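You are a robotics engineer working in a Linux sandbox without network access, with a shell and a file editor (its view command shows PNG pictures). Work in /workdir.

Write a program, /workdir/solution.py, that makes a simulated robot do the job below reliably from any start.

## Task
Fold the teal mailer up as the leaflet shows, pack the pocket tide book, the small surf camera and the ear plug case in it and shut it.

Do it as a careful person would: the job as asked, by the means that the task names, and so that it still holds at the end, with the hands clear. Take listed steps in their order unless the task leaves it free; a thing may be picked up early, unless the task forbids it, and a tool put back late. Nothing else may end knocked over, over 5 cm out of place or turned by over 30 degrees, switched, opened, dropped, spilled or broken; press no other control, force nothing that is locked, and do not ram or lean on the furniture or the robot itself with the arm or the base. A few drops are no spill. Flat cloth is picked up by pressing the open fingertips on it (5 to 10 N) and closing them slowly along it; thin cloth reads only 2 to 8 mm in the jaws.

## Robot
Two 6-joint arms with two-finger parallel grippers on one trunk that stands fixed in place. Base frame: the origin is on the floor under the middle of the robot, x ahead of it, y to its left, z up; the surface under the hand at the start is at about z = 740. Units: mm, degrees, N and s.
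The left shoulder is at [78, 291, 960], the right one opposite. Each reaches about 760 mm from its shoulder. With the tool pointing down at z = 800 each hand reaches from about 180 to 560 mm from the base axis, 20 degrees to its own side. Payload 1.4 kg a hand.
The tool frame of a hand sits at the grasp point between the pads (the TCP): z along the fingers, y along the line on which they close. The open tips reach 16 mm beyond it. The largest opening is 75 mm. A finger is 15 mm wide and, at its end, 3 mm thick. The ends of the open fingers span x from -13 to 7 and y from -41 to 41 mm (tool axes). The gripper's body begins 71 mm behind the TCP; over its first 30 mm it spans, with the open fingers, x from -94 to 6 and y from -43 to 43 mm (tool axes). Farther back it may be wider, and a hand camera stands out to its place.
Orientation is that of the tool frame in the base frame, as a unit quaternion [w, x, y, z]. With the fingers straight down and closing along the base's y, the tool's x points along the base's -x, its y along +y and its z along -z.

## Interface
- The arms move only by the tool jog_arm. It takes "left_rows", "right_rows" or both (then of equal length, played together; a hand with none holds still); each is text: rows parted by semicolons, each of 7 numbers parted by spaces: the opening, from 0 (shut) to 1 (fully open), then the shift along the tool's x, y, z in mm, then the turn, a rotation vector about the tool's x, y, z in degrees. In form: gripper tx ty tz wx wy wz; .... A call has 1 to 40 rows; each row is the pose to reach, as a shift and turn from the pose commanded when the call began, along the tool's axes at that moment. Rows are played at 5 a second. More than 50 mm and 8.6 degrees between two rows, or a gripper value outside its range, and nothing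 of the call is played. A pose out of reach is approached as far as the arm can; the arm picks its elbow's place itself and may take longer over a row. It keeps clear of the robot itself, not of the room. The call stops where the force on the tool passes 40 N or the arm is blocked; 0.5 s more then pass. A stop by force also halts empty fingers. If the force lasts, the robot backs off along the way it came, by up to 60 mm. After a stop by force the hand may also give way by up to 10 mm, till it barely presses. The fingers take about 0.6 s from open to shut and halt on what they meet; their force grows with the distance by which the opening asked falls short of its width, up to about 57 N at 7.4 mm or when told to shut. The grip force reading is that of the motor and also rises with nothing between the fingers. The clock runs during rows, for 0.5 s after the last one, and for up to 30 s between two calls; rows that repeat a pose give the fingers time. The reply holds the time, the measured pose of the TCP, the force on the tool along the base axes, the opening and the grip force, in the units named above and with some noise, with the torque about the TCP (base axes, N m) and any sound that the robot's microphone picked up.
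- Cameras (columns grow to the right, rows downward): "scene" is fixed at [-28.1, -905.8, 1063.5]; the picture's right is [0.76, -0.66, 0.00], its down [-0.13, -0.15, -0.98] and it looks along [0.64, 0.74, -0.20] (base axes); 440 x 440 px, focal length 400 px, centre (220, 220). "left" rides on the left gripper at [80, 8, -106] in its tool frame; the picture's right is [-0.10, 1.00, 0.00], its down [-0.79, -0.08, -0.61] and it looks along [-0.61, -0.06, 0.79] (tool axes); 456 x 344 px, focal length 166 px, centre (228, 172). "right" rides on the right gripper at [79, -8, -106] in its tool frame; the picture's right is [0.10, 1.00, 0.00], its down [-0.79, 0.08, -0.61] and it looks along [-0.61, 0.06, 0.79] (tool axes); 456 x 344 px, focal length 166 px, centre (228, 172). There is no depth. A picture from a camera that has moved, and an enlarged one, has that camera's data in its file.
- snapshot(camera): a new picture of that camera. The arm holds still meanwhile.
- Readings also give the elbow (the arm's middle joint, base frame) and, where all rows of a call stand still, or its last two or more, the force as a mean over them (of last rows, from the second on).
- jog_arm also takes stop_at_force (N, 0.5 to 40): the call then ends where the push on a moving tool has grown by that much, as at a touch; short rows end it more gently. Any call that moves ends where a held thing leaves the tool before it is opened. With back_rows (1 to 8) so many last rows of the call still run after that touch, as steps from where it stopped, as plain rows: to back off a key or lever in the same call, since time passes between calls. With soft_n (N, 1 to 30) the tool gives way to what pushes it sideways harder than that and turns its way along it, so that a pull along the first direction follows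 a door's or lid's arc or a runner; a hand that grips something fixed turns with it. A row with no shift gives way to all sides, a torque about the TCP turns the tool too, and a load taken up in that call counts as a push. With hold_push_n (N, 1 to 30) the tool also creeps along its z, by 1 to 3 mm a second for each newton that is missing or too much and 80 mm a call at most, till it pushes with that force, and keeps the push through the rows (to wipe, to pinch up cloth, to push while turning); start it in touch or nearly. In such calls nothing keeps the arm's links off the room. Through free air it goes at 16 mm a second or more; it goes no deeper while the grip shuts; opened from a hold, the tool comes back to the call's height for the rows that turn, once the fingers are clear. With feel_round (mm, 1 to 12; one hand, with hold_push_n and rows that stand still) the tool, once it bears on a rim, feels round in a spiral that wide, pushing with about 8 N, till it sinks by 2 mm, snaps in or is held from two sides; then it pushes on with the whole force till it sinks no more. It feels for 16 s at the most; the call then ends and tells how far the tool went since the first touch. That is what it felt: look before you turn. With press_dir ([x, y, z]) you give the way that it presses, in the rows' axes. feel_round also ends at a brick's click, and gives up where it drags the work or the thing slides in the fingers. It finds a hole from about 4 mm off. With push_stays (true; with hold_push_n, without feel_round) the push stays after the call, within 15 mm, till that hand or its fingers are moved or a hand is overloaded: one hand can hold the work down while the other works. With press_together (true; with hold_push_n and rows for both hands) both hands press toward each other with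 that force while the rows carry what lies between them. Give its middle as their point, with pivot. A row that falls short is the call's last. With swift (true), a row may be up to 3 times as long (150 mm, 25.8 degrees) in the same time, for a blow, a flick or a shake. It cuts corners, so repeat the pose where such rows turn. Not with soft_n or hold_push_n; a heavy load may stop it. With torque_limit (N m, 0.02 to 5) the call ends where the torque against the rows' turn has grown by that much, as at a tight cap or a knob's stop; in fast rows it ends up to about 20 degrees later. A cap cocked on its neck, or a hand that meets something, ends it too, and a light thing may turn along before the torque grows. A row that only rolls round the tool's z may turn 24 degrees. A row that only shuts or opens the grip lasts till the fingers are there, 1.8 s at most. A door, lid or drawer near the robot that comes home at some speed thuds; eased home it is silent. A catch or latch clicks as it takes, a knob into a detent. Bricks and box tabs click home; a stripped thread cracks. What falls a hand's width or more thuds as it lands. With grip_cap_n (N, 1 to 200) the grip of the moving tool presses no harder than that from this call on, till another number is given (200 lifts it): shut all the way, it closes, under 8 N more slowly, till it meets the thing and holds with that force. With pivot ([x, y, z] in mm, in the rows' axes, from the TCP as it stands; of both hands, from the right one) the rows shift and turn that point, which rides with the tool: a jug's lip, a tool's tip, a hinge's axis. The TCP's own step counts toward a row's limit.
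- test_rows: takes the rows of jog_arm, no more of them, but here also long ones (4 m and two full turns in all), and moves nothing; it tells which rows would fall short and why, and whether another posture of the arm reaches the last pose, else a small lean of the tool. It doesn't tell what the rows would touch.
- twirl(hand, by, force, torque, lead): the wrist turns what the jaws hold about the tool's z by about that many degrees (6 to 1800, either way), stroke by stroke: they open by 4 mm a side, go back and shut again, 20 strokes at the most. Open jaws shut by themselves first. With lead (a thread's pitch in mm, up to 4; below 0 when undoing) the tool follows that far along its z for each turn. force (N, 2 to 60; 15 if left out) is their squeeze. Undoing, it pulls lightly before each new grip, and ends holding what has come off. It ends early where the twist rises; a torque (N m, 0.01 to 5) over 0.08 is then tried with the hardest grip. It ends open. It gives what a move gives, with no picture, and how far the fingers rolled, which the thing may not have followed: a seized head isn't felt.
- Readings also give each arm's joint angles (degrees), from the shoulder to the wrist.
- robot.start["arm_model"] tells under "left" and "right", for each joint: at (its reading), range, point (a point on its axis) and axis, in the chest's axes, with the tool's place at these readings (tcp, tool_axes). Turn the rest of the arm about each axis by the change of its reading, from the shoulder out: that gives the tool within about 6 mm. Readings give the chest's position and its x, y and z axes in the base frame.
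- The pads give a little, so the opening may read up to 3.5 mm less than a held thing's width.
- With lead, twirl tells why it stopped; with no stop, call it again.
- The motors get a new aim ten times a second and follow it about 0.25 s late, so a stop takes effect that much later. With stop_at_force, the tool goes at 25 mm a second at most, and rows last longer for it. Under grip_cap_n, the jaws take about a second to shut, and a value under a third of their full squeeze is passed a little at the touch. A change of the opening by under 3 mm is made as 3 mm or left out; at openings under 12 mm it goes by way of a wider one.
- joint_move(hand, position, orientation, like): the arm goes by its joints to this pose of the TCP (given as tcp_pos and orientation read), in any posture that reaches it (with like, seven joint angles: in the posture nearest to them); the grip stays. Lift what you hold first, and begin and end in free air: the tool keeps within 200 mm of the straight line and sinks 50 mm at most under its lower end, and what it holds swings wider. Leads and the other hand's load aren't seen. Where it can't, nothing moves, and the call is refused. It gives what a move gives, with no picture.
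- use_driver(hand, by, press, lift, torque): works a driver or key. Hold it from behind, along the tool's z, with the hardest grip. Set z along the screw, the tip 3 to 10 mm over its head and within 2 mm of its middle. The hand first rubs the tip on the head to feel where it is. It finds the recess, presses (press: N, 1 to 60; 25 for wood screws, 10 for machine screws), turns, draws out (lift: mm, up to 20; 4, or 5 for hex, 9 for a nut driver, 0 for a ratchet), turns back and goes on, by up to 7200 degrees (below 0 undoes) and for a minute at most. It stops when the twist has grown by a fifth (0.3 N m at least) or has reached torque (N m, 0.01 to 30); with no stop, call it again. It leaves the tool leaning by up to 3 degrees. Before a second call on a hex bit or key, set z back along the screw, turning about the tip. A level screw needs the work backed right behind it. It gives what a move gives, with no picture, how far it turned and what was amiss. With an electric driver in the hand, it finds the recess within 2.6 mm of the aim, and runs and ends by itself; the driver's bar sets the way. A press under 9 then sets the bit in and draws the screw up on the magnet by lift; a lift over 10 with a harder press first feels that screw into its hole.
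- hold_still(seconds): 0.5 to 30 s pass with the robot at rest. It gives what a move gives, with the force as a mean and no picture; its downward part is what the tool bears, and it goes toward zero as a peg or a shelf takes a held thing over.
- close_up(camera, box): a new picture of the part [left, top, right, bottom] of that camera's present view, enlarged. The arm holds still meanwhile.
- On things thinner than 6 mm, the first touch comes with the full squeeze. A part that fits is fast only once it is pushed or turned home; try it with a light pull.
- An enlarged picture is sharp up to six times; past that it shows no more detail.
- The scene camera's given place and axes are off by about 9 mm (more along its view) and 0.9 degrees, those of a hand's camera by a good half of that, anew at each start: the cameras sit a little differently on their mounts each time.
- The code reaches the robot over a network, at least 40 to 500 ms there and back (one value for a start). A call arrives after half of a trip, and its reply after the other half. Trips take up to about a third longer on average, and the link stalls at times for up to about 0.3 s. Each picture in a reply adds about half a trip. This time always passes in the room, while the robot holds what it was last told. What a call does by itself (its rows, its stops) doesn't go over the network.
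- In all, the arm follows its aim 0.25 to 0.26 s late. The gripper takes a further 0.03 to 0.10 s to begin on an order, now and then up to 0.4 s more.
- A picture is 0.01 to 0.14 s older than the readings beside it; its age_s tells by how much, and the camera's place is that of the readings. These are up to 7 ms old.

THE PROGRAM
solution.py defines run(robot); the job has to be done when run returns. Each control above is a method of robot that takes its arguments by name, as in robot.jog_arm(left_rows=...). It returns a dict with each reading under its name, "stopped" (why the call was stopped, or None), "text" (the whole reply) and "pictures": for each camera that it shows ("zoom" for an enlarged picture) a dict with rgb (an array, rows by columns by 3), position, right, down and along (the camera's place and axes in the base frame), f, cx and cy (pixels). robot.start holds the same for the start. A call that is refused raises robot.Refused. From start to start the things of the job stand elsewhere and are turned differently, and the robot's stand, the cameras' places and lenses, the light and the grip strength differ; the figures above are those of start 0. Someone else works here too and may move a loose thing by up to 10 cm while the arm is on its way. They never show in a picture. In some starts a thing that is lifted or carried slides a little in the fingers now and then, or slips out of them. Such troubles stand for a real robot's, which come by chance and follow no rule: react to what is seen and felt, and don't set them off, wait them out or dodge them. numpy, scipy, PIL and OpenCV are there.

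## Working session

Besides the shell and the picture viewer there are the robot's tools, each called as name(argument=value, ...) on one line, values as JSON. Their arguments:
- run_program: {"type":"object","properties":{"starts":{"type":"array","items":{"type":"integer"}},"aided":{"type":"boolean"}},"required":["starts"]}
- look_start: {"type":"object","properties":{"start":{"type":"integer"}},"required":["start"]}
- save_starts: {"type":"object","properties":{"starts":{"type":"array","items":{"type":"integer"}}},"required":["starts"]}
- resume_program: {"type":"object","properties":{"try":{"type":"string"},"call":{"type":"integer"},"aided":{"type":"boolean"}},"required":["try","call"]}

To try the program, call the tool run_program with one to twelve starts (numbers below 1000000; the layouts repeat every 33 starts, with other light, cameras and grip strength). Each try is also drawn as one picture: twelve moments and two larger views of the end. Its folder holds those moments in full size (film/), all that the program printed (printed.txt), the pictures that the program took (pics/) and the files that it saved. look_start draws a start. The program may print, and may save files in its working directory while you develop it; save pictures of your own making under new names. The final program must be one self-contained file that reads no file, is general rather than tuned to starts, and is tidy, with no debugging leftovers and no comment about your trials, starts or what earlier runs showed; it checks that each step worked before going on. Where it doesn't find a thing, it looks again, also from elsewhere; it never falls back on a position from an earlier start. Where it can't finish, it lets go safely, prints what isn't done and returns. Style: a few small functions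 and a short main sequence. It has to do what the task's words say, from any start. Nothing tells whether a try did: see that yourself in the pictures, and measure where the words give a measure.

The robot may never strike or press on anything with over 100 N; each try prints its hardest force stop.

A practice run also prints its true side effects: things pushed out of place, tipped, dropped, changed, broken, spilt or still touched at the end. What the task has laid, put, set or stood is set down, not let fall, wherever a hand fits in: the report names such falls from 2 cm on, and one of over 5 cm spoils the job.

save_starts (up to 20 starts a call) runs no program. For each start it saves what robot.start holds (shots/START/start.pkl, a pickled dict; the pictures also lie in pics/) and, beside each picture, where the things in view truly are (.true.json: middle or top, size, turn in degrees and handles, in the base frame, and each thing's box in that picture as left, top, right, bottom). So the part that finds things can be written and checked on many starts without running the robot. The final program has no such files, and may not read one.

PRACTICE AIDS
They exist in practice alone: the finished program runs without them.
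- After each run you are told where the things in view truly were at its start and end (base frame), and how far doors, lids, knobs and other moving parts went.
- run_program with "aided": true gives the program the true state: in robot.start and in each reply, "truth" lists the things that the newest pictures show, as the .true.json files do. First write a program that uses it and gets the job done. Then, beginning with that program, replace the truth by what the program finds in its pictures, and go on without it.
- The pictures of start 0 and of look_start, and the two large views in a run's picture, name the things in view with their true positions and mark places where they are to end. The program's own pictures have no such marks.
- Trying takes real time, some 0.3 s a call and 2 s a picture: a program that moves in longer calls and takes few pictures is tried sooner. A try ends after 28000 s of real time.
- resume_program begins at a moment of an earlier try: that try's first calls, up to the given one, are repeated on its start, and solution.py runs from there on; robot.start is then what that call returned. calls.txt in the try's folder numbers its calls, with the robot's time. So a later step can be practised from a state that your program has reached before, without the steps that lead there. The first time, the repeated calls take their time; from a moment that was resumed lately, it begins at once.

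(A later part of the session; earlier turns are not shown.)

```bash
cd /workdir/dev; cat mk.sh lg.sh; cat core.py; cat model.py
```

```text
#!/bin/sh
cd /workdir/dev; cat core.py model.py vis.py survey.py aid.py fold.py slide.py items.py "$@" > ../solution.py; echo "run = guarded(run)" >> ../solution.py; python3 -m py_compile ../solution.py
#!/bin/sh
# last run's log, compact; ALL=1 shows the quiet lines too
cd /workdir/runs; d=${D:-$(ls | tail -1)}; echo $d; cat $d/log.txt | { [ -n "$ALL" ] && cat || grep -v '^\.'; } | sed -E 's/\.[0-9]([] ])/\1/g; s/([0-9])\.([] ])/\1\2/g; s/  +/ /g; s/\[ /[/g; s/ \]/]/g; s/-0([] ])/0\1/g' | cut -c1-${W:-190} | tail -${1:-40}
import re

import numpy as np
import cv2
from scipy.optimize import least_squares
from scipy.spatial.transform import Rotation

TABLE = 740.0
X, Y, Z = np.eye(3)
FLIP = np.diag([-1.0, 1.0, -1.0])
TIP = np.array([2.0, 0.0, 16.0])                      # middle of the fingers' ends, tool frame
LOW = np.array([-148, -88, 2, -88, 2, -118.0])
HIGH = np.array([173, 118, 175, 88, 178, 118.0])
STIFFNESS = np.array([80, 80, 80, 10, 10, 10.0])      # N m / rad
FRICTION = np.array([0.27, 0.95, 0.55, 0.45, 0.6, 0.45])  # degrees by which a moving joint trails
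HULL = np.array([(x, y, z) for y in (-43, 43) for x, z in ((4, 0), (-96, -87), (4, -87), (-96, -180), (4, -180))]
                + [(100, y, z) for y in (-25, 25) for z in (-105, -150)])  # corners of the hand and its camera


class Trouble(Exception):
    """A step did not work."""


# ---------------------------------------------------------------- geometry

def vec(*values):
    return np.array(values, float)


def unit(v):
    return v / np.linalg.norm(v)


def turn(rotvec):
    """Rotation matrix of a rotation vector in degrees."""
    return cv2.Rodrigues(np.radians(np.asarray(rotvec, float)))[0]


def turn_of(R):
    return np.degrees(Rotation.from_matrix(R).as_rotvec())


def pose(R=np.eye(3), p=(0, 0, 0)):
    T = np.eye(4)
    T[:3, :3], T[:3, 3] = R, p
    return T


def small(x):
    """Pose of a shift and a rotation vector."""
    return pose(turn(x[3:6]), x[:3])


def inv(T):
    return pose(T[:3, :3].T, -T[:3, :3].T @ T[:3, 3])


def apply(T, points):
    return np.asarray(points, float) @ T[:3, :3].T + T[:3, 3]


def yaw_of(T):
    return np.degrees(np.arctan2(T[1, 0], T[0, 0]))


def wrap(degrees):
    return (degrees + 180) % 360 - 180


def on_table(x, y, yaw):
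    return pose(turn(yaw * Z), (x, y, TABLE))


def forward(side, q):
    """Pose of the fingers' ends, and the joints' points and axes."""
    R, p = np.eye(3), vec(60, 300 * side, 960)
    points, axes = [], []
    for axis, angle, link in zip((-side * Z, Y, Y, Y, side * X, side * Z), q - vec(0, 0, 90, 90, 90, 0),
                                 ((20, 0, 0), (0, 0, 264), (245, 0, 60), (0, 0, -74), (0, 0, 0), (-44, 0, -166.3))):
        points.append(p)
        axes.append(R @ axis)
        R = R @ turn(axis * angle)
        p = p + R @ link
    return pose(R @ FLIP, p + R @ FLIP @ TIP), np.array(points), np.array(axes)


def inverse(side, T):
    """Joint angles for a pose of the fingers' ends; NaN where it is too far."""
    w = apply(T, -TIP - (44, 0, 166.3)) - (60, 300 * side, 960)
    swing = np.arctan2(w[1], w[0])
    pitch, tilt, roll = Rotation.from_matrix(turn(-np.degrees(swing) * Z) @ T[:3, :3] @ FLIP).as_euler("YXZ")
    r, z = np.hypot(w[0], w[1]) - 20 + 74 * np.sin(pitch), w[2] + 74 * np.cos(pitch)
    span, upper, fore = np.hypot(r, z), 264, np.hypot(245, 60)
    if not 100 < span < upper + fore:
        return np.full(6, np.nan)
    shoulder = np.arctan2(r, z) - np.arccos((upper ** 2 + span ** 2 - fore ** 2) / (2 * upper * span))
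    elbow = np.pi - np.arccos((upper ** 2 + fore ** 2 - span ** 2) / (2 * upper * fore)) + np.arctan2(60, 245)
    return np.degrees([-side * swing, shoulder, elbow, pitch - shoulder - elbow + np.pi,
                       side * tilt + np.pi / 2, side * roll])


def between(A, B, share):
    R = A[:3, :3] @ turn(share * turn_of(A[:3, :3].T @ B[:3, :3]))
    return pose(R, A[:3, 3] + share * (B[:3, 3] - A[:3, 3]))


# ---------------------------------------------------------------- arms

class Arm:
    """One arm, moved in true coordinates: its calibration, friction and give are allowed for."""

    def __init__(self, robot, name):
        self.robot, self.name, self.side = robot, name, 1 if name == "left" else -1
        self.errors = np.zeros(15)          # joint offsets, base shift and turn, camera turn
        self.lens = None                    # the camera's pose in the frame of the fingers' ends
        self.read(robot.start)
        self.sent = self.sensed
        self.aim, self.opening = self.at, self.width
        self.force, self.drag = np.zeros(3), np.zeros(6)
        self.carrying = False
        self.bearing = np.zeros(3)          # where on the hand the force acts

    def read(self, reply):
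        w, x, y, z = reply[self.name + "_orientation"]
        self.sensed = pose(Rotation.from_quat([x, y, z, w]).as_matrix(), reply[self.name + "_tcp_pos"]) @ pose(p=TIP)
        self.q = inverse(self.side, self.sensed)
        self.width = reply[self.name + "_grip_width"]

    def true_pose(self, q, errors):
        return self.mount(errors) @ forward(self.side, q + errors[:6])[0]

    def mount(self, errors):
        foot = pose(p=(60, 300 * self.side, 900))
        return foot @ small(errors[6:12]) @ inv(foot)

    @property
    def at(self):
        return self.true_pose(self.q, self.errors)

    def joints(self, T):
        return inverse(self.side, inv(self.mount(self.errors)) @ T) - self.errors[:6]

    def reaches(self, T, spare=5):
        q, hull = self.joints(T), apply(T, HULL)
        on_body = (hull[:, 0] < 185) & (hull[:, 2] < 860) & (np.abs(hull[:, 1]) < 470)
        return bool(np.all((q > LOW + spare) & (q < HIGH - spare)) and q[2] > 32 and not on_body.any())

    def within(self, T):
        """The pose, tilted about the fingers' ends as far as the arm needs to get there."""
        across = unit(np.cross(Z, T[:3, 3] - (60, 300 * self.side, 0)))
        for angle in sorted(range(-40, 41, 2), key=abs):
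            for axis in (T[:3, 1], across):
                tilted = pose(turn(angle * axis) @ T[:3, :3], T[:3, 3])
                if self.reaches(tilted):
                    return tilted
        raise Trouble(f"the {self.name} hand cannot reach {T[:3, 3].round()}")

    def command(self, T, force, before):
        """The pose to command so that the fingers' ends come to T and push with this force."""
        q = self.joints(T)
        if np.isnan(q).any():
            raise Trouble(f"the {self.name} hand cannot reach {T[:3, 3].round()}")
        self.drag = np.clip(self.drag + np.nan_to_num(q - self.joints(before)) / 0.25, -1, 1)
        tool, points, axes = forward(self.side, q)
        torque = np.cross(axes, apply(tool, self.bearing) - points) @ force / 1000
        return forward(self.side, q + np.degrees(torque / STIFFNESS) + FRICTION * self.drag)[0]

    def plan(self, way, speed):
        """Commanded poses and openings, row by row, along way points (pose, opening, force)."""
        rows = []
        for point in way:
            T, opening, force = (tuple(point) + (None, None))[:3] if isinstance(point, tuple) else (point, None, None)
            opening = self.opening if opening is None else opening
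            force = np.zeros(3) if force is None else np.asarray(force, float)
            T, A, F, before = self.within(T), self.aim, self.force, self.aim
            travel = np.linalg.norm(T[:3, 3] - A[:3, 3] + (force - F) * (2, 2, 1.2))
            twist = np.linalg.norm(turn_of(A[:3, :3].T @ T[:3, :3]))
            count = int(np.ceil(max(travel / (speed / 5), twist / (speed / 12), (twist + 1.4 * np.linalg.norm(force - F)) / 5, 1)))
            for k in range(1, count + 1):
                step = between(A, T, k / count)
                rows.append((self.command(step, F + (force - F) * k / count, before), opening))
                before = step
            self.aim, self.opening, self.force = T, opening, force
        return rows

    def text(self, rows):
        back = inv(self.sent @ pose(p=-TIP))
        steps = [(back @ T @ pose(p=-TIP), opening) for T, opening in rows]
        return "; ".join(" ".join(f"{v:.3f}" for v in (min(opening / 75, 1), *T[:3, 3], *turn_of(T[:3, :3])))
                         for T, opening in steps)

    def move(self, *way, speed=120, rest=1, **options):
        return play({self: self.plan(way, speed)}, rest, **options)

    def jump(self, T):
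        """Go by the joints, through free air; this also puts the commanded pose beyond doubt."""
        self.force, self.drag = np.zeros(3), np.zeros(6)
        T = self.within(T)
        q = self.joints(T)
        sent = forward(self.side, q)[0]
        x, y, z, w = Rotation.from_matrix(sent[:3, :3]).as_quat()
        reply = self.robot.joint_move(hand=self.name, position=apply(sent, -TIP).tolist(), orientation=[w, x, y, z],
                                      like=np.insert(q, 2, 0).tolist())
        self.sent, self.aim = sent, T
        self.read(reply)
        watch(reply, [self])


def play(plans, rest=1, **options):
    """Play the planned rows of one or both arms together."""
    count = max(len(rows) for rows in plans.values()) + rest
    plans = {arm: rows + rows[-1:] * (count - len(rows)) for arm, rows in plans.items()}
    first = next(iter(plans))
    for _ in range(20):
        reply = first.robot.jog_arm(**{arm.name + "_rows": arm.text(rows[:40]) for arm, rows in plans.items()}, **options)
        for arm in (first, first.other):
            arm.read(reply)
        stop = reply["stopped"] or ""
        if "left the tool" in stop and not first.carrying:      # the card sprang out of the jaws: go on from there
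            done = int(re.search(r"row (\d+)", stop)[1]) - 1
            for arm, rows in plans.items():
                arm.sent = arm.sensed
                plans[arm] = [(between(arm.sent, rows[done][0], share), rows[done][1]) for share in (0.35, 0.7)] + rows[done:]
        elif stop or "out of reach" in reply["text"]:
            for arm in (first, first.other):
                arm.sent, arm.aim, arm.force = arm.sensed, arm.at, np.zeros(3)
            raise Trouble(f"a move was stopped: {stop or 'out of reach'}") from watch(reply, list(plans))
        else:
            for arm, rows in plans.items():
                arm.sent, plans[arm] = rows[:40][-1][0], rows[40:]
        watch(reply, list(plans))
        if not plans[first]:
            return reply
    raise Trouble("a move was stopped again and again")


def both_arms(robot):
    left, right = Arm(robot, "left"), Arm(robot, "right")
    left.other, right.other = right, left
    return left, right


# ---------------------------------------------------------------- the mailer

BOARD = 2.8


def box(x0, x1, y0, y1):
    return [(x0, y0), (x1, y0), (x1, y1), (x0, y1)]


def panels():
    """Each panel's parent, a point on its crease, the way it extends from there, and its outline.

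    The mailer's frame lies under the middle of its floor: x to its right, y toward the lid."""
    tuck = [(75, 221.7), (75, 258), (72, 269), (65, 276), (55, 279)]
    table = {"floor": (None, (0, 0), X, box(-90.7, 90.7, -54, 54)),
             "front": ("floor", (0, -54), -Y, box(-87.4, 87.4, -117, -54)),
             "back": ("floor", (0, 54), Y, box(-87.4, 87.4, 54, 117)),
             "lid": ("back", (0, 117), Y, box(-80.5, 80.5, 117, 221.7)),
             "tuck": ("lid", (0, 221.7), Y, tuck + [(-x, y) for x, y in tuck[::-1]])}
    ear = vec((87.4, 57.5), (133, 57.5), (136, 60), (136, 100), (111, 113.5), (87.4, 115))
    wing = vec((80, 118), (92, 121), (105, 130), (118, 144), (131, 163), (131, 196), (80, 213))
    inner = vec((160.5, -51), (222.5, -49), (222.5, 49), (160.5, 51))
    for s in (1, -1):
        for name, parent, crease, shape in (("front ear", "front", 87.4, ear * (1, -1)), ("back ear", "back", 87.4, ear),
                                            ("wing", "lid", 79.6, wing), ("outer", "floor", 90.7, box(90.7, 153.8, -56, 56)),
                                            ("top", ("outer", s), 153.8, box(153.8, 160.5, -52, 52)),
                                            ("inner", ("top", s), 160.5, inner)):
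            table[name, s] = (parent, (s * crease, 0), s * X, np.asarray(shape) * (s, 1))
    return {name: (parent, vec(*at, BOARD / 2), way, np.c_[shape, np.full(len(shape), BOARD / 2)])
            for name, (parent, at, way, shape) in table.items()}


PANELS = panels()
CREASES = [name for name in PANELS if name != "floor"]


class Mailer:
    """Where the mailer lies and how far each crease is folded."""

    def __init__(self, x, y, yaw):
        self.state = {"x": x, "y": y, "yaw": yaw, **{name: 0.0 for name in CREASES}}

    def __getitem__(self, name):
        return self.state[name]

    def but(self, changes):
        other = Mailer(0, 0, 0)
        other.state = {**self.state, **changes}
        return other

    @property
    def frame(self):
        return on_table(self["x"], self["y"], self["yaw"])

    def poses(self):
        """For each panel, the pose that takes its points on the flat blank to where they are now."""
        poses = {"floor": self.frame}
        for name in CREASES:
            parent, at, way, _ = PANELS[name]
            R = turn(self[name] * vec(way[1], -way[0], 0))
            poses[name] = poses[parent] @ pose(R, at - R @ at)
        return poses

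    def shapes(self):
        return {name: apply(T, PANELS[name][3]) for name, T in self.poses().items()}


def rim_points(step=6):
    """Points along the edges of all panels: their panel, place and the edge's direction."""
    owners, points, ways = [], [], []
    for index, (_, _, _, shape) in enumerate(PANELS.values()):
        for a, b in zip(shape, np.roll(shape, -1, 0)):
            count = int(np.linalg.norm(b - a) / step)
            for k in range(count):
                owners.append(index)
                points.append(a + (b - a) * (k + 0.5) / count)
                ways.append(unit(b - a))
    return np.array(owners), np.array(points), np.array(ways)


RIM_OWNER, RIM, RIM_WAY = rim_points()


def rim(mailer, points=RIM):
    T = np.array(list(mailer.poses().values()))[RIM_OWNER]
    return np.einsum("nij,nj->ni", T[:, :3, :3], points) + T[:, :3, 3]
```

```bash
cd /workdir/dev; cat fold.py; cat aid.py; cat e22.py; cat e21.py
```

```text
# ---------------------------------------------------------------- folding

class Station:
    """A frame under the middle of the mailer's floor, with its axes about those of the robot."""

    def __init__(self, mailer):
        self.frame = mailer.frame @ pose(turn(-90 * round(mailer["yaw"] / 90) * Z))

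    def hand(self, arm, at, lean=0, pitch=0, roll=0, yaw=0):
        return self.frame @ pose(turn(yaw * Z) @ slanted(arm.side, lean, pitch, roll), at)

    def way(self, direction):
        return self.frame[:3, :3] @ direction


def raised(T, height):
    return pose(p=height * Z) @ T


def ray(side, angle):
    """The direction of a flap that lay out to this side and is folded up by the angle."""
    return vec(0, side * np.cos(np.radians(angle)), np.sin(np.radians(angle)))


def touch(arm, T, force, opening=0, above=60):
    """Come down on the board or the table, gently, and press on it."""
    arm.jump(raised(T, above))
    arm.move((raised(T, 10), opening), rest=0)
    play({arm: arm.plan([(T, opening, -2 * Z)], 18) + arm.plan([(T, opening, -force * Z)], 40)})


def lift(arm, height=70):
    arm.move(raised(arm.aim, 10), raised(arm.aim, height), speed=100, rest=0)


def get_under(arm, station, x, edge, rise=14, push=6, opening=30):
    """Take a flat flap's edge up a little by friction, then twist the finger's corner in under it."""
    side = arm.side
    arm.bearing = vec(0, side * opening / 2, 0)
    inward = station.way(-side * Y)

    def pad(y, z, lean, pitch, yaw):
        return station.hand(arm, (x, side * y, z), lean, pitch, 0, side * yaw) @ pose(p=-arm.bearing)

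    for lean in (16, 12, 19, 14, 10):
        touch(arm, pad(edge + 9, 1, lean, -4, -6), 5, opening, 40)
        arm.move((pad(edge, 1, lean, -4, -6), opening, push * inward - 3 * Z), speed=30)
        arm.move(*[(pad(edge, rise, *slant), opening, push * inward + Z * rise / 14) for slant in
                   ((lean, -4, -6), (22, 27, 0), (45, 28, 15))], speed=55)
        _, y, z = apply(inv(station.frame) @ arm.at, arm.bearing)
        note('under', side * y - edge, z)
        arm.move((pad(edge - 15, rise, 48, 10, 5), opening, Z), speed=60) if side * y < edge - 4 else None
        if side * y < edge - 4:
            return
        arm.move((pad(edge + 20, rise + 20, 30, 10, 5), opening), speed=80)
    raise Trouble("no finger went under a flap")


def sweep(arm, station, x, crease, path, opening=0, lean=50, speed=80):
    """Take the outer finger's end along (angle, radius, force) about a crease."""
    arm.bearing = vec(0, arm.side * opening / 2, 0)
    arm.move(*[(station.hand(arm, (x, arm.side * crease, BOARD / 2) + radius * ray(arm.side, angle), lean) @ pose(p=-arm.bearing),
                opening, station.way(force * ray(arm.side, angle + 90))) for angle, radius, force in path], speed=speed)


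def backed(T, distance):
    return T @ pose(p=-distance * Z)


def hold_floor(arm, station, force=18):
    """Press on the floor between the standing walls."""
    T = station.hand(arm, (-10, arm.side * 12, 4), 16, 25)
    arm.jump(station.hand(arm, (-70, arm.side * 190, 150), 22, 25))
    arm.move((raised(T, 100), 0), (raised(T, 10), 0), speed=160, rest=0)
    play({arm: arm.plan([(T, 0, -2 * Z)], 18) + arm.plan([(T, 0, -force * Z)], 40)})


def set_mailer(arm, mailer, goal):
    """Take the front wall between the jaws, set it upright and bring the mailer to the goal."""
    held = pose(turn((90 - 90 * arm.side) * Z) @ slanted(arm.side, 0, 10), (-25 * arm.side, -55, 38))
    grip = mailer.frame @ held
    arm.move((raised(grip, 60), 50), speed=160, rest=0)
    arm.move((grip, 50), speed=80)
    arm.move((grip, 0), rest=3)
    arm.move(*[between(mailer.frame, goal, share) @ held for share in np.linspace(0, 1, 10)], rest=3)
    arm.move((arm.at, 30), rest=2)
    arm.move(raised(arm.aim, 70), speed=100, rest=0)


def fold_ear(arm, station, end, peak=150, dwell=8):
    """Push an ear of the front (end -1) or back (end 1) wall in, far enough past square that it stays."""
    def at(angle, force):
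        c, s = np.cos(np.radians(angle)), np.sin(np.radians(angle))
        along, push = vec(-end * s, arm.side * c, 0), vec(-end * c, -arm.side * s, 0)
        late = np.clip((angle - 95) / 60, 0, 1)
        slant = (60 - 10 * late, 10, 0, 45 * late * arm.side) if end > 0 else (60, np.clip(angle / 6, 0, 14))
        return station.hand(arm, vec(end * 54, arm.side * 87.4, 38 - angle / 10) + 36 * along - 5 * push, *slant), 0, station.way(force * push)

    arm.bearing = np.zeros(3)
    start = station.hand(arm, (end * 54 + (42 if end > 0 else -30), arm.side * 128, 38), 60)
    arm.jump(raised(backed(start, 70), 30))
    arm.move((backed(start, 50), 0), start, rest=0)
    arm.move(*[at(angle, 1.5) for angle in range(-10, 91, 20)], speed=80)
    arm.move(*[at(angle, 2) for angle in np.linspace(100, peak, 6)], speed=80)
    watch(arm.robot.hold_still(seconds=dwell), [arm])
    arm.move(*[at(angle, 0) for angle in (140, 115, 90, 65)], backed(at(65, 0)[0], 60), speed=110, rest=0)


def release_floor(arm, station):
    lift(arm, 100)
    arm.move(station.hand(arm, (-70, arm.side * 190, 150), 22, 25), speed=200, rest=0)


def erect_back(arm, station):
    """Push the back wall upright from behind."""
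    start = station.hand(arm, (115, arm.side * 72, 45), 60, -6)
    arm.jump(raised(backed(start, 90), 20))
    arm.move((backed(start, 70), 0), start, rest=0)
    arm.move((station.hand(arm, (58, arm.side * 72, 45), 60, -6), 0, station.way(-X)), speed=50, rest=3)
    arm.move(start, backed(start, 90), rest=0)


def side_wall(arm, station, press=False):
    """Raise a side wall, roll its inner half over the ears and squeeze it till its tabs click into the floor."""
    side = arm.side
    get_under(arm, station, 0, 222.5, 11, 7)
    sweep(arm, station, 0, 90.7, [(a, 116, 1.5) for a in range(15, 61, 5)], 30)
    sweep(arm, station, 0, 90.7, [(40, 118, 0), (25, 120, 0), (12, 160, 0)], 30)
    sweep(arm, station, 0, 90.7, [(12, 160, 0), (12, 160, 0), (10, 112, 0)])

    def pushing(centre, radius, angle, force, lean, pitch=25, opening=0):
        at = vec(-8, side * centre[0], centre[1]) + radius * ray(side, angle)
        T = station.hand(arm, at, lean, pitch) @ pose(p=side * opening / 2 * Y)
        return T, opening, station.way(force * ray(side, angle + 90))

    def jaws(inner, opening, z, force, lean=0):
        return station.hand(arm, (-8, side * inner, z), lean, 25) @ pose(p=side * opening / 2 * Y), opening, -force * Z

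    arm.move(*[pushing((90.7, 1.4), 110, a, 1.5, 50, min(a / 2.5, 25)) for a in range(20, 91, 10)], speed=80)
    arm.move(*[pushing((90.7, 64.5), 46, a, 2.5, 50 - (a - 90) / 3, 25, min(a - 80, 66)) for a in range(100, 151, 10)], speed=60)
    arm.move(*[pushing((88, 66), 44, a, 3, 22, 25, 66) for a in range(160, 181, 10)], speed=60)
    if press:
        arm.move(jaws(76, 40, 68, 3, 22), jaws(76, 40, 66, 14, 22), speed=40, rest=6)
        arm.move(jaws(76, 40, 68, 3, 22), jaws(44, 66, 66, 3, 22), speed=40)
    release_floor(arm.other, station)
    arm.move(jaws(44, 62, 60, 3, 10), jaws(45, 54, 52, 3), speed=40)
    arm.move(jaws(47, 50, 40, 3), jaws(54, 42, 32, 3), speed=30)
    arm.move(jaws(63, 32, 28, 2), jaws(72, 21, 26, 1), speed=20)
    arm.move(jaws(87.4, 0, 26, 0), speed=20, rest=4)
    look(arm)
    arm.move(jaws(87.4 - 20, 40, 26, 0), rest=3)
    lift(arm, 80)


import builtins, pickle
np.set_printoptions(precision=1, suppress=True, linewidth=200)
_LOG = open('log.txt', 'w')
_LAST = {'calls': 0}
def note(*a, **k):
    builtins.print(*a, **k, file=_LOG); _LOG.flush()
def truth(r):
    t = r.get('truth', [])
    t = t['things'] if isinstance(t, dict) else t
    return {x['name'].replace('teal mailer ', '').replace('teal ', ''): x for x in t}
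NAMES = {'front wall': 'front', 'back wall': 'back', 'lid': 'lid', 'tuck flap': 'tuck'}
for _w, _s in (('right', 1), ('left', -1)):
    for _a, _b in (('front ear', 'front ear'), ('back ear', 'back ear'), ('lid wing', 'wing'), ('outer wall', 'outer'), ('wall top', 'top'), ('inner wall', 'inner')):
        NAMES[_w + ' ' + _a] = (_b, _s)
def short(n): return n[:2] if isinstance(n, str) else ('R' if n[1] > 0 else 'L') + ''.join(w[0] for w in n[0].split())
def true_state(r):
    T = truth(r); s = _LAST.setdefault('state', {}); s.update({NAMES[n]: t['now'] for n, t in T.items() if n in NAMES})
    if 'mailer' in T: s.update(x=T['mailer']['centre'][0], y=T['mailer']['centre'][1], yaw=T['mailer']['yaw'])
    return s
def watch(reply, arms):
    _LAST['reply'] = reply
    if not _LAST.get('on'): return
    s = _LAST.get('dot', '') + 't%.0f' % reply['time_s']
    for a in arms:
        s += ' %s%s e%s F%s w%.0f' % (a.name[0], a.at[:3, 3].round(1), (a.at - a.aim)[:3, 3].round(1), np.round(reply[a.name + '_wrist_force']), a.width)
    T = truth(reply)
    if 'mailer' in T:
        m = T['mailer']; now = vec(*m['centre'][:2], m['yaw'], m['tilt'])
        if np.abs(now - _LAST.get('m', 0)).max() > 1.5: _LAST['m'] = now; s += ' M(%.0f %.0f %.0f t%d)' % tuple(now)
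    seen = _LAST.setdefault('seen', {})
    for n in NAMES:
        if n in T and abs(T[n]['now'] - seen.get(n, 0)) > 1.5:
            seen[n] = T[n]['now']; s += ' %s%.0f' % (short(NAMES[n]), seen[n])
    for l in reply['text'].split('\n'):
        if not l.startswith(('left_', 'right_', 'time', 'chest', 'truth', 'stops so far')) and 'joints allow' not in l and l.strip(): s += ' |' + l[:400]
    note(s)
def refresh(robot):
    r = robot.snapshot(camera='scene'); _LAST['on'] = True
    return r
def save_state(arms, mailer):
    pickle.dump(([(a.errors, a.lens) for a in arms], mailer.state), open('state.pkl', 'wb'))

def boot(robot, path):
    arms = both_arms(robot)
    cal, state = pickle.load(open(path, 'rb'))[:2]
    for a, (e, l) in zip(arms, cal):
        a.errors, a.lens = e, l; a.aim = a.at
    _LAST['on'] = True
    return arms, Mailer(0, 0, 0).but(state)


def gauge(robot, mailer):
    t = true_state(refresh(robot))
    return mailer.frame @ inv(on_table(t['x'], t['y'], t['yaw']))
def aided(G, robot=None):
    t = true_state(refresh(robot) if robot else _LAST['reply'])
    M = G @ on_table(t['x'], t['y'], t['yaw'])
    return Mailer(0, 0, 0).but({**t, 'x': M[0, 3], 'y': M[1, 3], 'yaw': yaw_of(M)})
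def boot18(robot):
    arms, m0 = boot(robot, '/workdir/runs/014_start18/state.pkl')
    G = m0.frame @ inv(on_table(433, 79, 175))
    return arms, G, aided(G, robot)
ITEM_NAMES = {'book': 'pocket tide book', 'camera': 'small surf camera', 'case': 'ear plug case'}
def true_item(G, robot, name):
    t = truth(refresh(robot))[ITEM_NAMES[name]]
    M = G @ on_table(*t['centre'][:2], t['yaw'])
    return vec(M[0, 3], M[1, 3], yaw_of(M))


def guarded(f):
    def run(robot):
        try: f(robot)
        except Exception as e:
            import traceback
            note(traceback.format_exc()[-700:]); builtins.print('ERR', repr(e)[:200])
    return run


def quiet(f, *a, **k):
    before = dict(_LAST.get('seen', {})); note('.>', f.__name__); _LAST['dot'] = '.'
    try: return f(*a, **k)
    finally:
        _LAST['dot'] = ''
        note(f.__name__, 't%.0f' % _LAST['reply']['time_s'], _LAST.get('m'), ' '.join('%s%.0f' % (short(NAMES[n]), v) for n, v in _LAST.get('seen', {}).items() if abs(v - before.get(n, 0)) > 1.5))
def aim_camera(arm, eye, target, up=Z):
    along = unit(target - eye); right = unit(np.cross(along, up)) ; right = -right
    return pose(np.array([right, np.cross(along, right), along]).T, eye) @ inv(arm.lens)
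def zoom(arm, point, half=40):
    v = look(arm); u = v.pixels(point)
    arm.robot.close_up(camera=arm.name, box=[int(u[0] - half), int(u[1] - half * .75), int(u[0] + half), int(u[1] + half * .75)])
def run(robot):
    arms, G, m = boot18(robot); L, R = arms
    arm = R; side = -1; station = Station(m); R.opening = 0
    def jaws(inner, opening, z, force, lean=0):
        return station.hand(arm, (-8, side * inner, z), lean, 25) @ pose(p=side * opening / 2 * Y), opening, -force * Z
    P = apply(station.frame, (0, -82, 10))
    L.jump(pose(slanted(1, 15, 0, 90), apply(station.frame, (0, 130, 110))))
    L.move((pose(slanted(1, 15, 0, 90), apply(station.frame, (0, 90, 75))), 75))
    zoom(L, P)
    for o, z, f in ((13, 26, 0), (12, 14, 2), (10, 14, 2), (8, 10, 4), (0, 10, 4), (13, 10, 0)):
        arm.move(jaws(87.4 - o / 2, o, z, f), speed=20, rest=4)
        if o in (12, 0): zoom(L, P)
def run(robot):
    arms, G, m = boot18(robot); L, R = arms
    L.opening = 0; quiet(park, R)
    B = on_table(415, 0, -90)
    quiet(set_mailer, L, m, B)
    L.move(Station(aided(G)).hand(L, (-90, 150, 150), 20, 20))
    for arm in arms:
        quiet(park, arm); S = Station(aided(G, robot))
        quiet(hold_floor, arm.other, S)
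        for end in (-1, 1):
            quiet(fold_ear, arm, S, end)
        quiet(erect_back, arm, S)
        quiet(park, arm); quiet(release_floor, arm.other, S)
    quiet(set_mailer, L, aided(G, robot), B); quiet(park, L)
    for arm in (R, L):
        note('side', arm.side)
        S = Station(aided(G, robot))
        quiet(hold_floor, arm.other, S)
        side_wall(arm, S, arm is L)
        park(arm)
    look(L); look(R)
```

```bash
cd /workdir/dev; cat vis.py survey.py; cat slide.py items.py; cat e19.py
```

```text
# ---------------------------------------------------------------- seeing

def camera_pose(picture):
    return pose(np.array([picture["right"], picture["down"], picture["along"]]).T, picture["position"])


class View:
    """A picture and the place from which it was taken."""

    def __init__(self, picture, at=None):
        self.rgb = np.asarray(picture["rgb"], np.float32)
        self.f, self.centre = picture["f"], vec(picture["cx"], picture["cy"]) - 0.5
        self.at = camera_pose(picture) if at is None else at

    def pixels(self, points, at=None):
        local = apply(inv(self.at if at is None else at), points)
        return self.centre + self.f * local[..., :2] / np.maximum(local[..., 2:], 1e-3)

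    def colours(self, pixels):
        """Colours at a 2-D array of pixels; black outside of the picture."""
        pixels = np.clip(pixels, -9, 9999).astype(np.float32)
        return cv2.remap(self.rgb, pixels[..., 0], pixels[..., 1], cv2.INTER_LINEAR)

    def on_plane(self, pixels, z):
        rays = np.c_[(np.atleast_2d(pixels) - self.centre) / self.f, np.ones(len(np.atleast_2d(pixels)))] @ self.at[:3, :3].T
        return self.at[:3, 3] + rays * ((z - self.at[2, 3]) / rays[:, 2:])


def look(arm):
    picture = arm.robot.snapshot(camera=arm.name)["pictures"][arm.name]
    view = View(picture, arm.at @ pose(turn(arm.errors[12:])) @ arm.lens)
    view.q = arm.q
    return view


def tealness(rgb):
    return (rgb[..., 1] - rgb[..., 0]) / (rgb[..., 1] + rgb[..., 0] + 20)


def sight_fingers(arm, zooms):
    """Set the camera's place on the hand by where the ends of the open fingers show in enlarged pictures."""
    view = View(zooms[0], arm.lens)
    light = cv2.GaussianBlur(np.max([np.asarray(zoom["rgb"], np.float32).max(2) for zoom in zooms], 0), (0, 0), 1)
    ends = vec((4.5, -38.4, 0), (4.5, 38.4, 0))
    found = []
    for u, v in view.pixels(ends).astype(int):
        left = max(u - 45, 0)
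        patch = light[:v + 90, left:u + 45]
        dark = patch < (np.percentile(patch, 5) + np.median(patch[:v - 40])) / 2
        labels = cv2.connectedComponents(dark.astype(np.uint8))[1]
        rows, columns = np.nonzero(labels == np.bincount(labels[-1][dark[-1]], minlength=1).argmax())
        found.append((left + columns[rows <= rows.min() + 1].mean(), rows.min()))
    fit = least_squares(lambda shift: (view.pixels(ends + shift) - found).ravel(), np.zeros(3))
    if np.linalg.norm(fit.x) > 15 or np.abs(fit.fun).max() > 5:
        return False
    arm.lens = pose(p=-fit.x) @ arm.lens
    return True


def covered(eye, points, mailer):
    """Which of the lines of sight from the eye through these points meet the mailer."""
    hit = np.zeros(len(points), bool)
    for name, T in mailer.poses().items():
        shape, start, ends = PANELS[name][3], apply(inv(T), eye), apply(inv(T), points)
        share = (BOARD / 2 - start[2]) / (ends[:, 2] - start[2] + 1e-9)
        at = start[:2] + share[:, None] * (ends[:, :2] - start[:2])
        sides = np.roll(shape, -1, 0)[:, :2] - shape[:, :2]
        cross = sides[:, 0] * (at[:, None, 1] - shape[:, 1]) - sides[:, 1] * (at[:, None, 0] - shape[:, 0])
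        hit |= (share > 0) & (np.all(cross >= 0, 1) | np.all(cross <= 0, 1))
    return hit


def outline(view, mailer):
    """The rim points that lie on the mailer's outline in a view, on the face that sticks out, and their normals."""
    eye, points = view.at[:3, 3], rim(mailer)
    out = np.cross(points - eye, rim(mailer, RIM + RIM_WAY) - points)
    out /= np.linalg.norm(out, axis=1, keepdims=True)
    one, other = covered(eye, points + 3 * out, mailer), covered(eye, points - 3 * out, mailer)
    out *= np.where(one, -1, 1)[:, None]
    up = rim(mailer, RIM + Z) - points
    face = RIM + np.sign(np.sum(up * out, 1))[:, None] * Z * BOARD / 2
    points = rim(mailer, face)
    pixels = view.pixels(points)
    along = view.pixels(rim(mailer, face + RIM_WAY)) - pixels
    normals = along[:, ::-1] * (1, -1) / (np.linalg.norm(along, axis=1, keepdims=True) + 1e-9)
    normals *= np.sign(np.sum(normals * (view.pixels(points + out) - pixels), 1))[:, None]
    return (one != other) & (apply(inv(view.at), points)[:, 2] > 30), face, pixels, normals


def trace(view, mailer, span):
    """Match the outline to the nearest borders of teal: which rim points, their face, where found, and normals."""
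    usable, face, pixels, normals = outline(view, mailer)
    steps = np.arange(-span - 2, span + 2.1, 0.5)
    colours = view.colours(pixels[:, None] + steps[:, None] * normals[:, None])
    last = np.cumsum(np.clip((tealness(colours) - 0.06) / 0.1, -1, 1), 1).argmax(1)
    usable &= (last > 3) & (last < len(steps) - 5)
    last = np.clip(last, 4, len(steps) - 6)
    border = colours[np.arange(len(last))[:, None], last[:, None] + np.arange(-4, 6)]
    teal, beyond = border[:, :1], border[:, -1:]
    usable &= (tealness(teal[:, 0]) > 0.12) & (tealness(beyond[:, 0]) < 0.03) & (beyond[:, 0].max(1) > 70)
    share = np.sum((border - beyond) * (teal - beyond), 2) / (np.sum((teal - beyond) ** 2, 2) + 1)
    offset = steps[last - 4] + (np.clip(share, 0, 1).sum(1) - 0.5) / 2
    return usable, face, (pixels + offset[:, None] * normals)[usable], normals[usable]


def place_camera(view, mailer, spans=(14, 8, 5, 3)):
    """Where the camera truly is, by the mailer's outline, and how many points agree."""
    for span in spans:
        usable, face, found, normals = trace(view, mailer, span)
        if usable.sum() < 20:
            return 0
        points = rim(mailer, face)[usable]
        fit = least_squares(lambda x: np.sum((view.pixels(points, view.at @ small(x)) - found) * normals, 1),
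                            np.zeros(6), loss="cauchy", f_scale=span / 6)
        view.at = view.at @ small(fit.x)
    return int(np.sum(np.abs(fit.fun) < 0.7))


def table_map(views, feature, z, step):
    """Mean of a colour feature over the views, on a grid at height z: rows along x from 100, columns along y from -700."""
    grid = np.stack(np.meshgrid(np.arange(100, 850, step), np.arange(-700, 700, step), [z], indexing="ij"), -1)[:, :, 0]
    total, weight = 0, 0.1
    for view in views:
        colours = view.colours(view.pixels(grid))
        lit = colours.max(2) > 55
        total, weight = total + feature(colours) * lit, weight + lit
    return (total / weight).astype(np.float32)


def find_blank(views, step=5):
    """The flat blank's place: where its shape best covers what is teal."""
    teal = table_map(views, lambda rgb: np.clip((tealness(rgb) - 0.06) / 0.08, -1, 1), TABLE + BOARD, step)
    teal, best = np.pad(teal, 64), (-np.inf,)
    for yaw in range(-180, 180, 4):
        stencil = np.zeros((129, 129), np.uint8)
        for shape in Mailer(0, 0, yaw).shapes().values():
            cv2.fillConvexPoly(stencil, np.round(shape[:, 1::-1] / step + 64).astype(np.int32), 1)
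        stencil = 2.0 * stencil - cv2.dilate(stencil, np.ones((9, 9)))
        _, score, _, (column, row) = cv2.minMaxLoc(cv2.matchTemplate(teal, stencil.astype(np.float32), cv2.TM_CCORR))
        best = max(best, (score / np.abs(stencil).sum(), 100 + row * step, column * step - 700, yaw))
    return Mailer(*best[1:]) if best[0] > 0.25 else None


def calibrate(arms, views, mailer):
    """Fit both arms' errors and the blank's place to views whose cameras were placed by the blank."""
    spread = vec(*[3] * 6, 3, 3, 3, 0.7, 0.7, 0.7, 0.5, 0.5, 0.5)

    def misfit(x):
        blank = on_table(*x[30:]) @ inv(mailer.frame)
        rest = [x[:30] / np.tile(spread, 2)]
        for arm, errors in zip(arms, (x[:15], x[15:30])):
            for view in views[arm]:
                hand = blank @ view.at @ inv(arm.lens) @ pose(turn(-errors[12:]))
                miss = inv(hand) @ arm.true_pose(view.q, errors)
                rest += [miss[:3, 3] / 1.2, turn_of(miss[:3, :3]) / 0.4]
        return np.concatenate(rest)

    fit = least_squares(misfit, np.r_[arms[0].errors, arms[1].errors, mailer["x"], mailer["y"], mailer["yaw"]],
                        loss="soft_l1", f_scale=1.5)
    for arm, errors in zip(arms, (fit.x[:15], fit.x[15:30])):
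        arm.errors = errors
        arm.aim = arm.at
    note("calibration", fit.x, fit.fun[30:].reshape(-1, 6).std(0) * [1.2, 1.2, 1.2, .4, .4, .4])
    return Mailer(*fit.x[30:])


def slanted(side, lean, pitch=0, roll=0):
    """Fingers down, leaning in from the arm's own side, tipped forward by pitch and rolled."""
    return turn(-side * lean * X) @ turn(-pitch * Y) @ turn(-side * roll * Z) @ FLIP


def park(arm):
    arm.jump(pose(slanted(arm.side, 0), (270, 380 * arm.side, 930)))


def survey(robot, arms):
    """Find the flat blank, and calibrate both arms by looking at it from many postures."""
    for arm in arms:
        arm.lens = inv(arm.sensed) @ camera_pose(robot.start["pictures"][arm.name])
    mailer = find_blank([View(robot.start["pictures"][arm.name]) for arm in arms])
    for arm in arms:
        park(arm)
    views = {arm: [] for arm in arms}
    middle = np.clip(apply(mailer.frame, (0, 60, 0)), (360, -100, 0), (470, 100, 999))
    for arm in arms:
        zooms = []
        for lean, pitch, roll, shift in ((0, 0, 0, (-90, 60, 180)), (25, 20, 0, (-40, 0, 130)), (0, 25, 50, (-20, 70, 150)),
                                         (15, 0, 100, (0, 40, 140)), (50, 0, 85, (20, 20, 130)), (40, -10, 40, (-40, 60, 110)),
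                                         (65, 15, 0, (-50, 90, 100)), (35, 0, -25, (-70, 10, 130))):
            arm.jump(pose(slanted(arm.side, lean, pitch, roll), middle + vec(*shift) * (1, arm.side, 1)))
            view = look(arm)
            guess = view.at
            count = place_camera(view, mailer, (24, 14, 8, 5, 3))
            note(arm.name, count, (inv(guess) @ view.at)[:3, 3], turn_of((inv(guess) @ view.at)[:3, :3]))
            if count > 70:
                views[arm].append(view)
            if len(zooms) < 3:
                zooms.append(robot.close_up(camera=arm.name, box=[162, 115, 294, 215])["pictures"]["zoom"])
        before = arm.lens
        note("sight", sight_fingers(arm, zooms), (arm.lens - before)[:3, 3])
        park(arm)
    return calibrate(arms, views, mailer), views


# ---------------------------------------------------------------- sliding the flat blank

# pairs of opposite inner corners, each with its way out, and the sense of turning that the pair drives best
NOTCHES = [((136, -56), (1, -1), (-136, 56), (-1, 1), 1), ((136, 56), (1, 1), (-136, -56), (-1, -1), -1),
           ((78, 218), (1, 0.4), (-136, -56), (-1, -1), -1), ((-78, 218), (-1, 0.4), (136, -56), (1, -1), 1)]


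def upright(arm, point):
    """The most upright pose in which the fingers' ends reach a point, or None."""
    away = np.degrees(np.arctan2(point[1] - 300 * arm.side, point[0] - 60))
    for pitch in sorted(range(-20, 41, 2), key=abs):
        T = pose(turn(0.7 * away * Z) @ slanted(arm.side, 0, pitch), point)
        if arm.reaches(T) and arm.reaches(raised(T, 45)):
            return T


def squeezing(arms, place, corners, edge, gap=5):
    """Both hands' poses in two opposite corners of the blank, if they can be there."""
    poses = [upright(arm, apply(on_table(*place), (*(corner + gap * vec(*out)), 1.5))) for arm, (corner, out) in zip(arms, corners)]
    if poses[0] is None or poses[1] is None or min(T[0, 3] for T in poses) < edge + 12:
        return None
    apart = poses[0][:3, 3] - poses[1][:3, 3]
    return poses if apart[1] > 0.3 * abs(apart[0]) else None


def room(place):
    """How far the flat blank stays from the robot's axis."""
    return np.linalg.norm(apply(on_table(*place), RIM)[:, :2], axis=1).min()


def stroke(arms, start, goal, edge):
    """The pair of corners and the blank's places with which it gets nearest to the goal in one go."""
    best = (0, None, None)
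    change = vec(goal[0] - start[0], goal[1] - start[1], wrap(goal[2] - start[2]))
    for a, a_out, b, b_out, sense in NOTCHES:
        most = 180 if sense * change[2] > 0 else 50
        for corners in (((a, a_out), (b, b_out)), ((b, b_out), (a, a_out))):
            if squeezing(arms, start, corners, edge, 13) is None:
                continue
            places = [start]
            for part in (change * (1, 1, 0), np.clip(change[2], -most, most) * Z):
                count = int(np.linalg.norm(part * (1, 1, 2.5)) / 12) + 1
                for _ in range(count):
                    place = places[-1] + part / count
                    if squeezing(arms, place, corners, edge) is None or room(place) < min(room(start), 112):
                        break
                    places.append(place)
            gain = np.linalg.norm((places[-1] - start) * (1, 1, 2.5))
            if gain > best[0] + 10:
                best = (gain, corners, places)
    return best[1:]


def slide(arms, corners, places, edge):
    """Cage the blank between two fingertips in its corners and take it along."""
    for arm, T in zip(arms, squeezing(arms, places[0], corners, edge, 13)):
        touch(arm, T, 3, above=45)
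    rows = {arm: [] for arm in arms}
    for index, place in enumerate(places[:1] + places[1:]):
        poses = squeezing(arms, place, corners, edge)
        for arm, T, other in zip(arms, poses, poses[::-1]):
            drag = 2 * unit(T[:3, 3] - arm.aim[:3, 3] + 1e-3 * X) * (1, 1, 0)
            rows[arm] += arm.plan([(T, 0, drag + unit(other[:3, 3] - T[:3, 3]) - 3 * Z)], 130 if index else 30)
        count = max(len(part) for part in rows.values())
        rows = {arm: part + part[-1:] * (count - len(part)) for arm, part in rows.items()}
    play(rows, rest=2)
    away = squeezing(arms, places[-1], corners, edge - 20, 13) or poses
    play({arm: arm.plan([raised(T, 3)], 40) + arm.plan([raised(T, 45)], 100) for arm, T in zip(arms, away)})


# ---------------------------------------------------------------- the things to pack

SIZES = {"book": (80, 52, 16), "camera": (58, 40, 24), "case": (46, 46, 18)}


def grasp(arm, name, place):
    """A pose from which the jaws close on the thing, or None."""
    x, y, yaw = place
    away = np.degrees(np.arctan2(y - 300 * arm.side, x - 60))
    yaws = {"book": [yaw, yaw + 180], "camera": [yaw + 90 * k for k in range(4)], "case": [away]}[name]
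    for pitch in (0, 10, 20, 30, 38):
        for yaw in sorted(yaws, key=lambda yaw: abs(wrap(yaw - away))):
            T = pose(turn(yaw * Z) @ slanted(arm.side, 0, pitch), (x, y, TABLE + 5))
            if arm.reaches(T) and arm.reaches(raised(T, 50)):
                return T


def pick(arm, T, width):
    arm.jump(raised(T, 50))
    arm.move((raised(T, 45), 75), (raised(T, 35), 75), speed=30, rest=0)
    arm.move(T, (T, 0), speed=40, rest=4)
    return abs(arm.width - width) < 6


def put(arm, T, opening=75):
    arm.move((raised(T, 8), 0), rest=0)
    arm.move((T, 0), speed=18)
    arm.move((T, opening), rest=3)
    lift(arm)


def back_wall(arms, m):
    L, R = arms; S = Station(m)
    touch(R, S.hand(R, (0, -25, 4), 55), 18)
    get_under(L, S, 0, 279)
    sweep(L, S, 0, 54, [(a, 205, 1.5) for a in range(10, 51, 5)], 30)
    sweep(L, S, 0, 54, [(35, 207, 0), (20, 210, 0), (12, 250, 0)], 30)
    sweep(L, S, 0, 54, [(12, 250, 0), (12, 250, 0), (10, 200, 0)])
    for path in ([(a, 200, 1.5) for a in range(20, 81, 10)], [(80, 150, 2), (80, 100, 3), (85, 55, 4)],
                 [(a, 52, 5) for a in range(95, 140, 10)], [(a, 50, 5) for a in (145, 155, 165)], ):
        sweep(L, S, 0, 54, path)
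    watch(L.robot.hold_still(seconds=10), [L])
    sweep(L, S, 0, 54, [(a, 52, 0) for a in (150, 120, 90, 60)] + [(45, 150, 0)])
    lift(R); park(L); park(R)

def front_wall(arms, m):
    L, R = arms; S = Station(m)
    L.jump(S.hand(L, (-110, 170, 255), 0, 25))
    L.move(S.hand(L, (-110, -10, 255), 0, 25), S.hand(L, (-90, -10, 120), 0, 20), S.hand(L, (-40, 5, 64), -3, 20), speed=160)
    touch(L, S.hand(L, (-40, 11, 4), -3, 20), 19)
    get_under(R, S, 25, 117, 9, 8)
    sweep(R, S, 25, 54, [(a, 52, 4.5) for a in range(20, 91, 10)], 30)
    sweep(R, S, 25, 54, [(a, 48, 5) for a in range(100, 140, 10)], 30, 62)
    sweep(R, S, 25, 54, [(a, 48, 5) for a in (145, 155, 165)], 30, 62)
    watch(R.robot.hold_still(seconds=10), [R])
    sweep(R, S, 25, 54, [(a, 50, 0) for a in (150, 120, 90, 60)], 30, 62)
    lift(L)

def run(robot):
    arms, G, m = boot18(robot); L, R = arms
    for a in arms: a.opening = 0
    for a in arms: a.move(upright(a, a.at[:3, 3] + (8 * a.side, 4 * a.side, 2)), speed=40); lift(a, 45)
    for a in arms: park(a)
    note('back'); back_wall(arms, aided(G, robot))
    note('front'); front_wall(arms, aided(G, robot))
    look(L); look(R)
```

resume_program(try="046_start18", call=196, aided=true)

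```text
start 18: the program ran to its end; ended at 438 s after 17 calls; force stops 0; side effects: none; picture: runs/047_start18/film.png
truly, at the start (base frame, mm): teal mailer middle [433.0, 79.0, 741.0], turned 175.0 degrees; pocket tide book middle [633.0, 312.0, 748.0], turned 135.0 degrees; teal mailer inside top [432.0, 75.0, 743.0], turned 175.0 degrees; small surf camera middle [420.0, -291.0, 752.0], turned 172.0 degrees; ear plug case middle [297.0, 305.0, 749.0], turned -176.0 degrees; teal mailer right back ear middle [315.0, 4.0, 741.0], turned to 0.0 degrees (shut 90.0, open 0.0); teal mailer right lid wing middle [316.0, -82.0, 741.0], turned to 0.0 degrees (shut 90.0, open 0.0); teal mailer right wall top middle [276.0, 92.0, 741.0], turned to -0.0 degrees (shut 90.0, open 0.0); teal mailer right inner wall middle [242.0, 95.0, 741.0], turned to -0.0 degrees (shut 90.0, open 0.0); teal mailer right outer wall middle [311.0, 89.0, 741.0], turned to -0.0 degrees (shut 90.0, open 0.0); teal mailer right front ear middle [329.0, 172.0, 741.0], turned to -0.0 degrees (shut 90.0, open 0.0); teal mailer back wall middle [426.0, -7.0, 741.0], turned to -0.0 degrees (shut 90.0, open 0.0); teal mailer lid middle [418.0, -90.0, 741.0], turned to -0.0 degrees (shut 90.0, open 0.0); teal mailer front wall middle [440.0, 164.0, 741.0], turned to 0.0 degrees (shut 90.0, open 0.0); teal mailer tuck flap middle [412.0, -170.0, 741.0], turned to -0.0 degrees (shut 90.0, open 0.0); teal mailer left lid wing middle [521.0, -99.0, 741.0], turned to 0.0 degrees (shut 90.0, open 0.0)
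truly, at the end (base frame, mm): teal mailer middle [405.0, 2.0, 741.0], turned -89.0 degrees; pocket tide book middle [633.0, 312.0, 748.0], turned 135.0 degrees; teal mailer inside top [409.0, 2.0, 743.0], turned -89.0 degrees; small surf camera middle [299.0, -339.0, 752.0], turned 179.0 degrees; teal mailer right front ear middle [373.0, -86.0, 774.0], turned to 89.5 degrees (shut 90.0, open 0.0); teal mailer right outer wall middle [406.0, -89.0, 773.0], turned to 89.8 degrees (shut 90.0, open 0.0); teal mailer right inner wall middle [406.0, -82.0, 776.0], turned to 109.2 degrees (shut 90.0, open 0.0); teal mailer right wall top middle [406.0, -85.0, 806.0], turned to 69.4 degrees (shut 90.0, open 0.0); teal mailer right back ear middle [440.0, -85.0, 774.0], turned to 89.5 degrees (shut 90.0, open 0.0); teal mailer front wall middle [348.0, 1.0, 773.0], turned to 84.2 degrees (shut 90.0, open 0.0); teal mailer left lid wing middle [470.0, 106.0, 856.0], turned to 0.1 degrees (shut 90.0, open 0.0); teal mailer left front ear middle [371.0, 88.0, 774.0], turned to 93.6 degrees (shut 90.0, open 0.0); teal mailer back wall middle [463.0, 3.0, 773.0], turned to 83.8 degrees (shut 90.0, open 0.0); teal mailer left back ear middle [445.0, 108.0, 773.0], turned to 41.8 degrees (shut 90.0, open 0.0); teal mailer left wall top middle [403.0, 160.0, 742.0], turned to 0.1 degrees (shut 90.0, open 0.0); teal mailer left outer wall middle [404.0, 125.0, 742.0], turned to 0.1 degrees (shut 90.0, open 0.0)
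truly, parts that move: teal mailer right back ear turns from 90 (shut) to 0 (open) degrees: 0 at the start, -15 to 145.5 on the way, 89.5 at the end; teal mailer right lid wing turns from 90 (shut) to 0 (open) degrees: 0 at the start, -0.3 to 1.4 on the way, 1.3 at the end; teal mailer right wall top turns from 90 (shut) to 0 (open) degrees: -0 at the start, -0.1 to 90.3 on the way, 69.4 at the end; teal mailer right inner wall turns from 90 (shut) to 0 (open) degrees: -0 at the start, -0.1 to 110.2 on the way, 109.2 at the end; teal mailer right outer wall turns from 90 (shut) to 0 (open) degrees: -0 at the start, -0 to 90.6 on the way, 89.8 at the end; teal mailer right front ear turns from 90 (shut) to 0 (open) degrees: -0 at the start, -1.9 to 159.1 on the way, 89.5 at the end; teal mailer back wall turns from 90 (shut) to 0 (open) degrees: -0 at the start, -0 to 93.9 on the way, 83.8 at the end; teal mailer lid turns from 90 (shut) to 0 (open) degrees: -0 at the start, -0.2 to 0.1 on the way, -0 at the end
```

```bash
cd /workdir/dev; W=260 ./lg.sh 30; ls ../runs/047_start18/pics; cat sheet.py
```

```text
047_start18
t421 l[364 184 881] e[-52 45 31] F[-2 2 3] w0 M(403 3 -90 t0) fr84 ba84 Rfe89 Rbe89 Ro89 Ri79 Lfe94 Lbe42 |stopped (right hand): the held thing left the tool; the commanded pose is now the measured one
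t423 l[399 162 850] e[-18 63 35] F[-3 1 0] w75
t425 r[411 -75 765] e[0 2 0] F[0 -1 1] w13 M(405 8 -90 t0) Rt69 Ri109 |stopped in row 3 (right hand): the held thing left the tool; the commanded pose is now the measured one
t426 r[413 -78 766] e[0 0 0] F[2 2 -1] w13
t428 r[406 -83 746] e[-6 -4 -7] F[0 1 1] w13 M(404 2 -89 t0)
t431 r[406 -83 746] e[-5 -4 -7] F[0 0 2] w8 |stopped in row 5 (right hand): the held thing left the tool; the commanded pose is now the measured one
t433 r[406 -82 746] e[-5 -4 -7] F[-4 -2 2] w8
t434 r[406 -82 746] e[-5 -4 -3] F[-3 -1 6] w8
t436 r[406 -82 746] e[-5 -4 -3] F[-2 -1 7] w8
t438 r[407 -82 745] e[-4 -4 -4] F[-1 0 2] w12
240_scene.json
240_scene.png
243_left.json
243_left.png
244_zoom.json
244_zoom.png
248_left.json
248_left.png
249_zoom.json
249_zoom.png
254_left.json
254_left.png
255_zoom.json
255_zoom.png
import sys,glob
from PIL import Image, ImageDraw
# usage: sheet.py out cols width files...
out,cols,w=sys.argv[1],int(sys.argv[2]),int(sys.argv[3]); fs=sys.argv[4:]
ims=[Image.open(f).convert('RGB') for f in fs]
ims=[i.resize((w,round(i.height*w/i.width)),Image.LANCZOS) for i in ims]
rows=[ims[i:i+cols] for i in range(0,len(ims),cols)]
W=Image.new('RGB',(cols*w,sum(max(i.height for i in r) for r in rows)));y=0;k=0
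for r in rows:
    for c,i in enumerate(r):
        ImageDraw.Draw(i).text((3,3),fs[k].split('/')[-1][:-4],fill='yellow');W.paste(i,(c*w,y));k+=1
    y+=max(i.height for i in r)
W.save(out)
```

```bash
cd /workdir/runs/047_start18/pics; python3 ../../../dev/sheet.py /workdir/v/a.png 2 600 243_left.png 244_zoom.png 249_zoom.png 255_zoom.png
```

```text
(no output)
```

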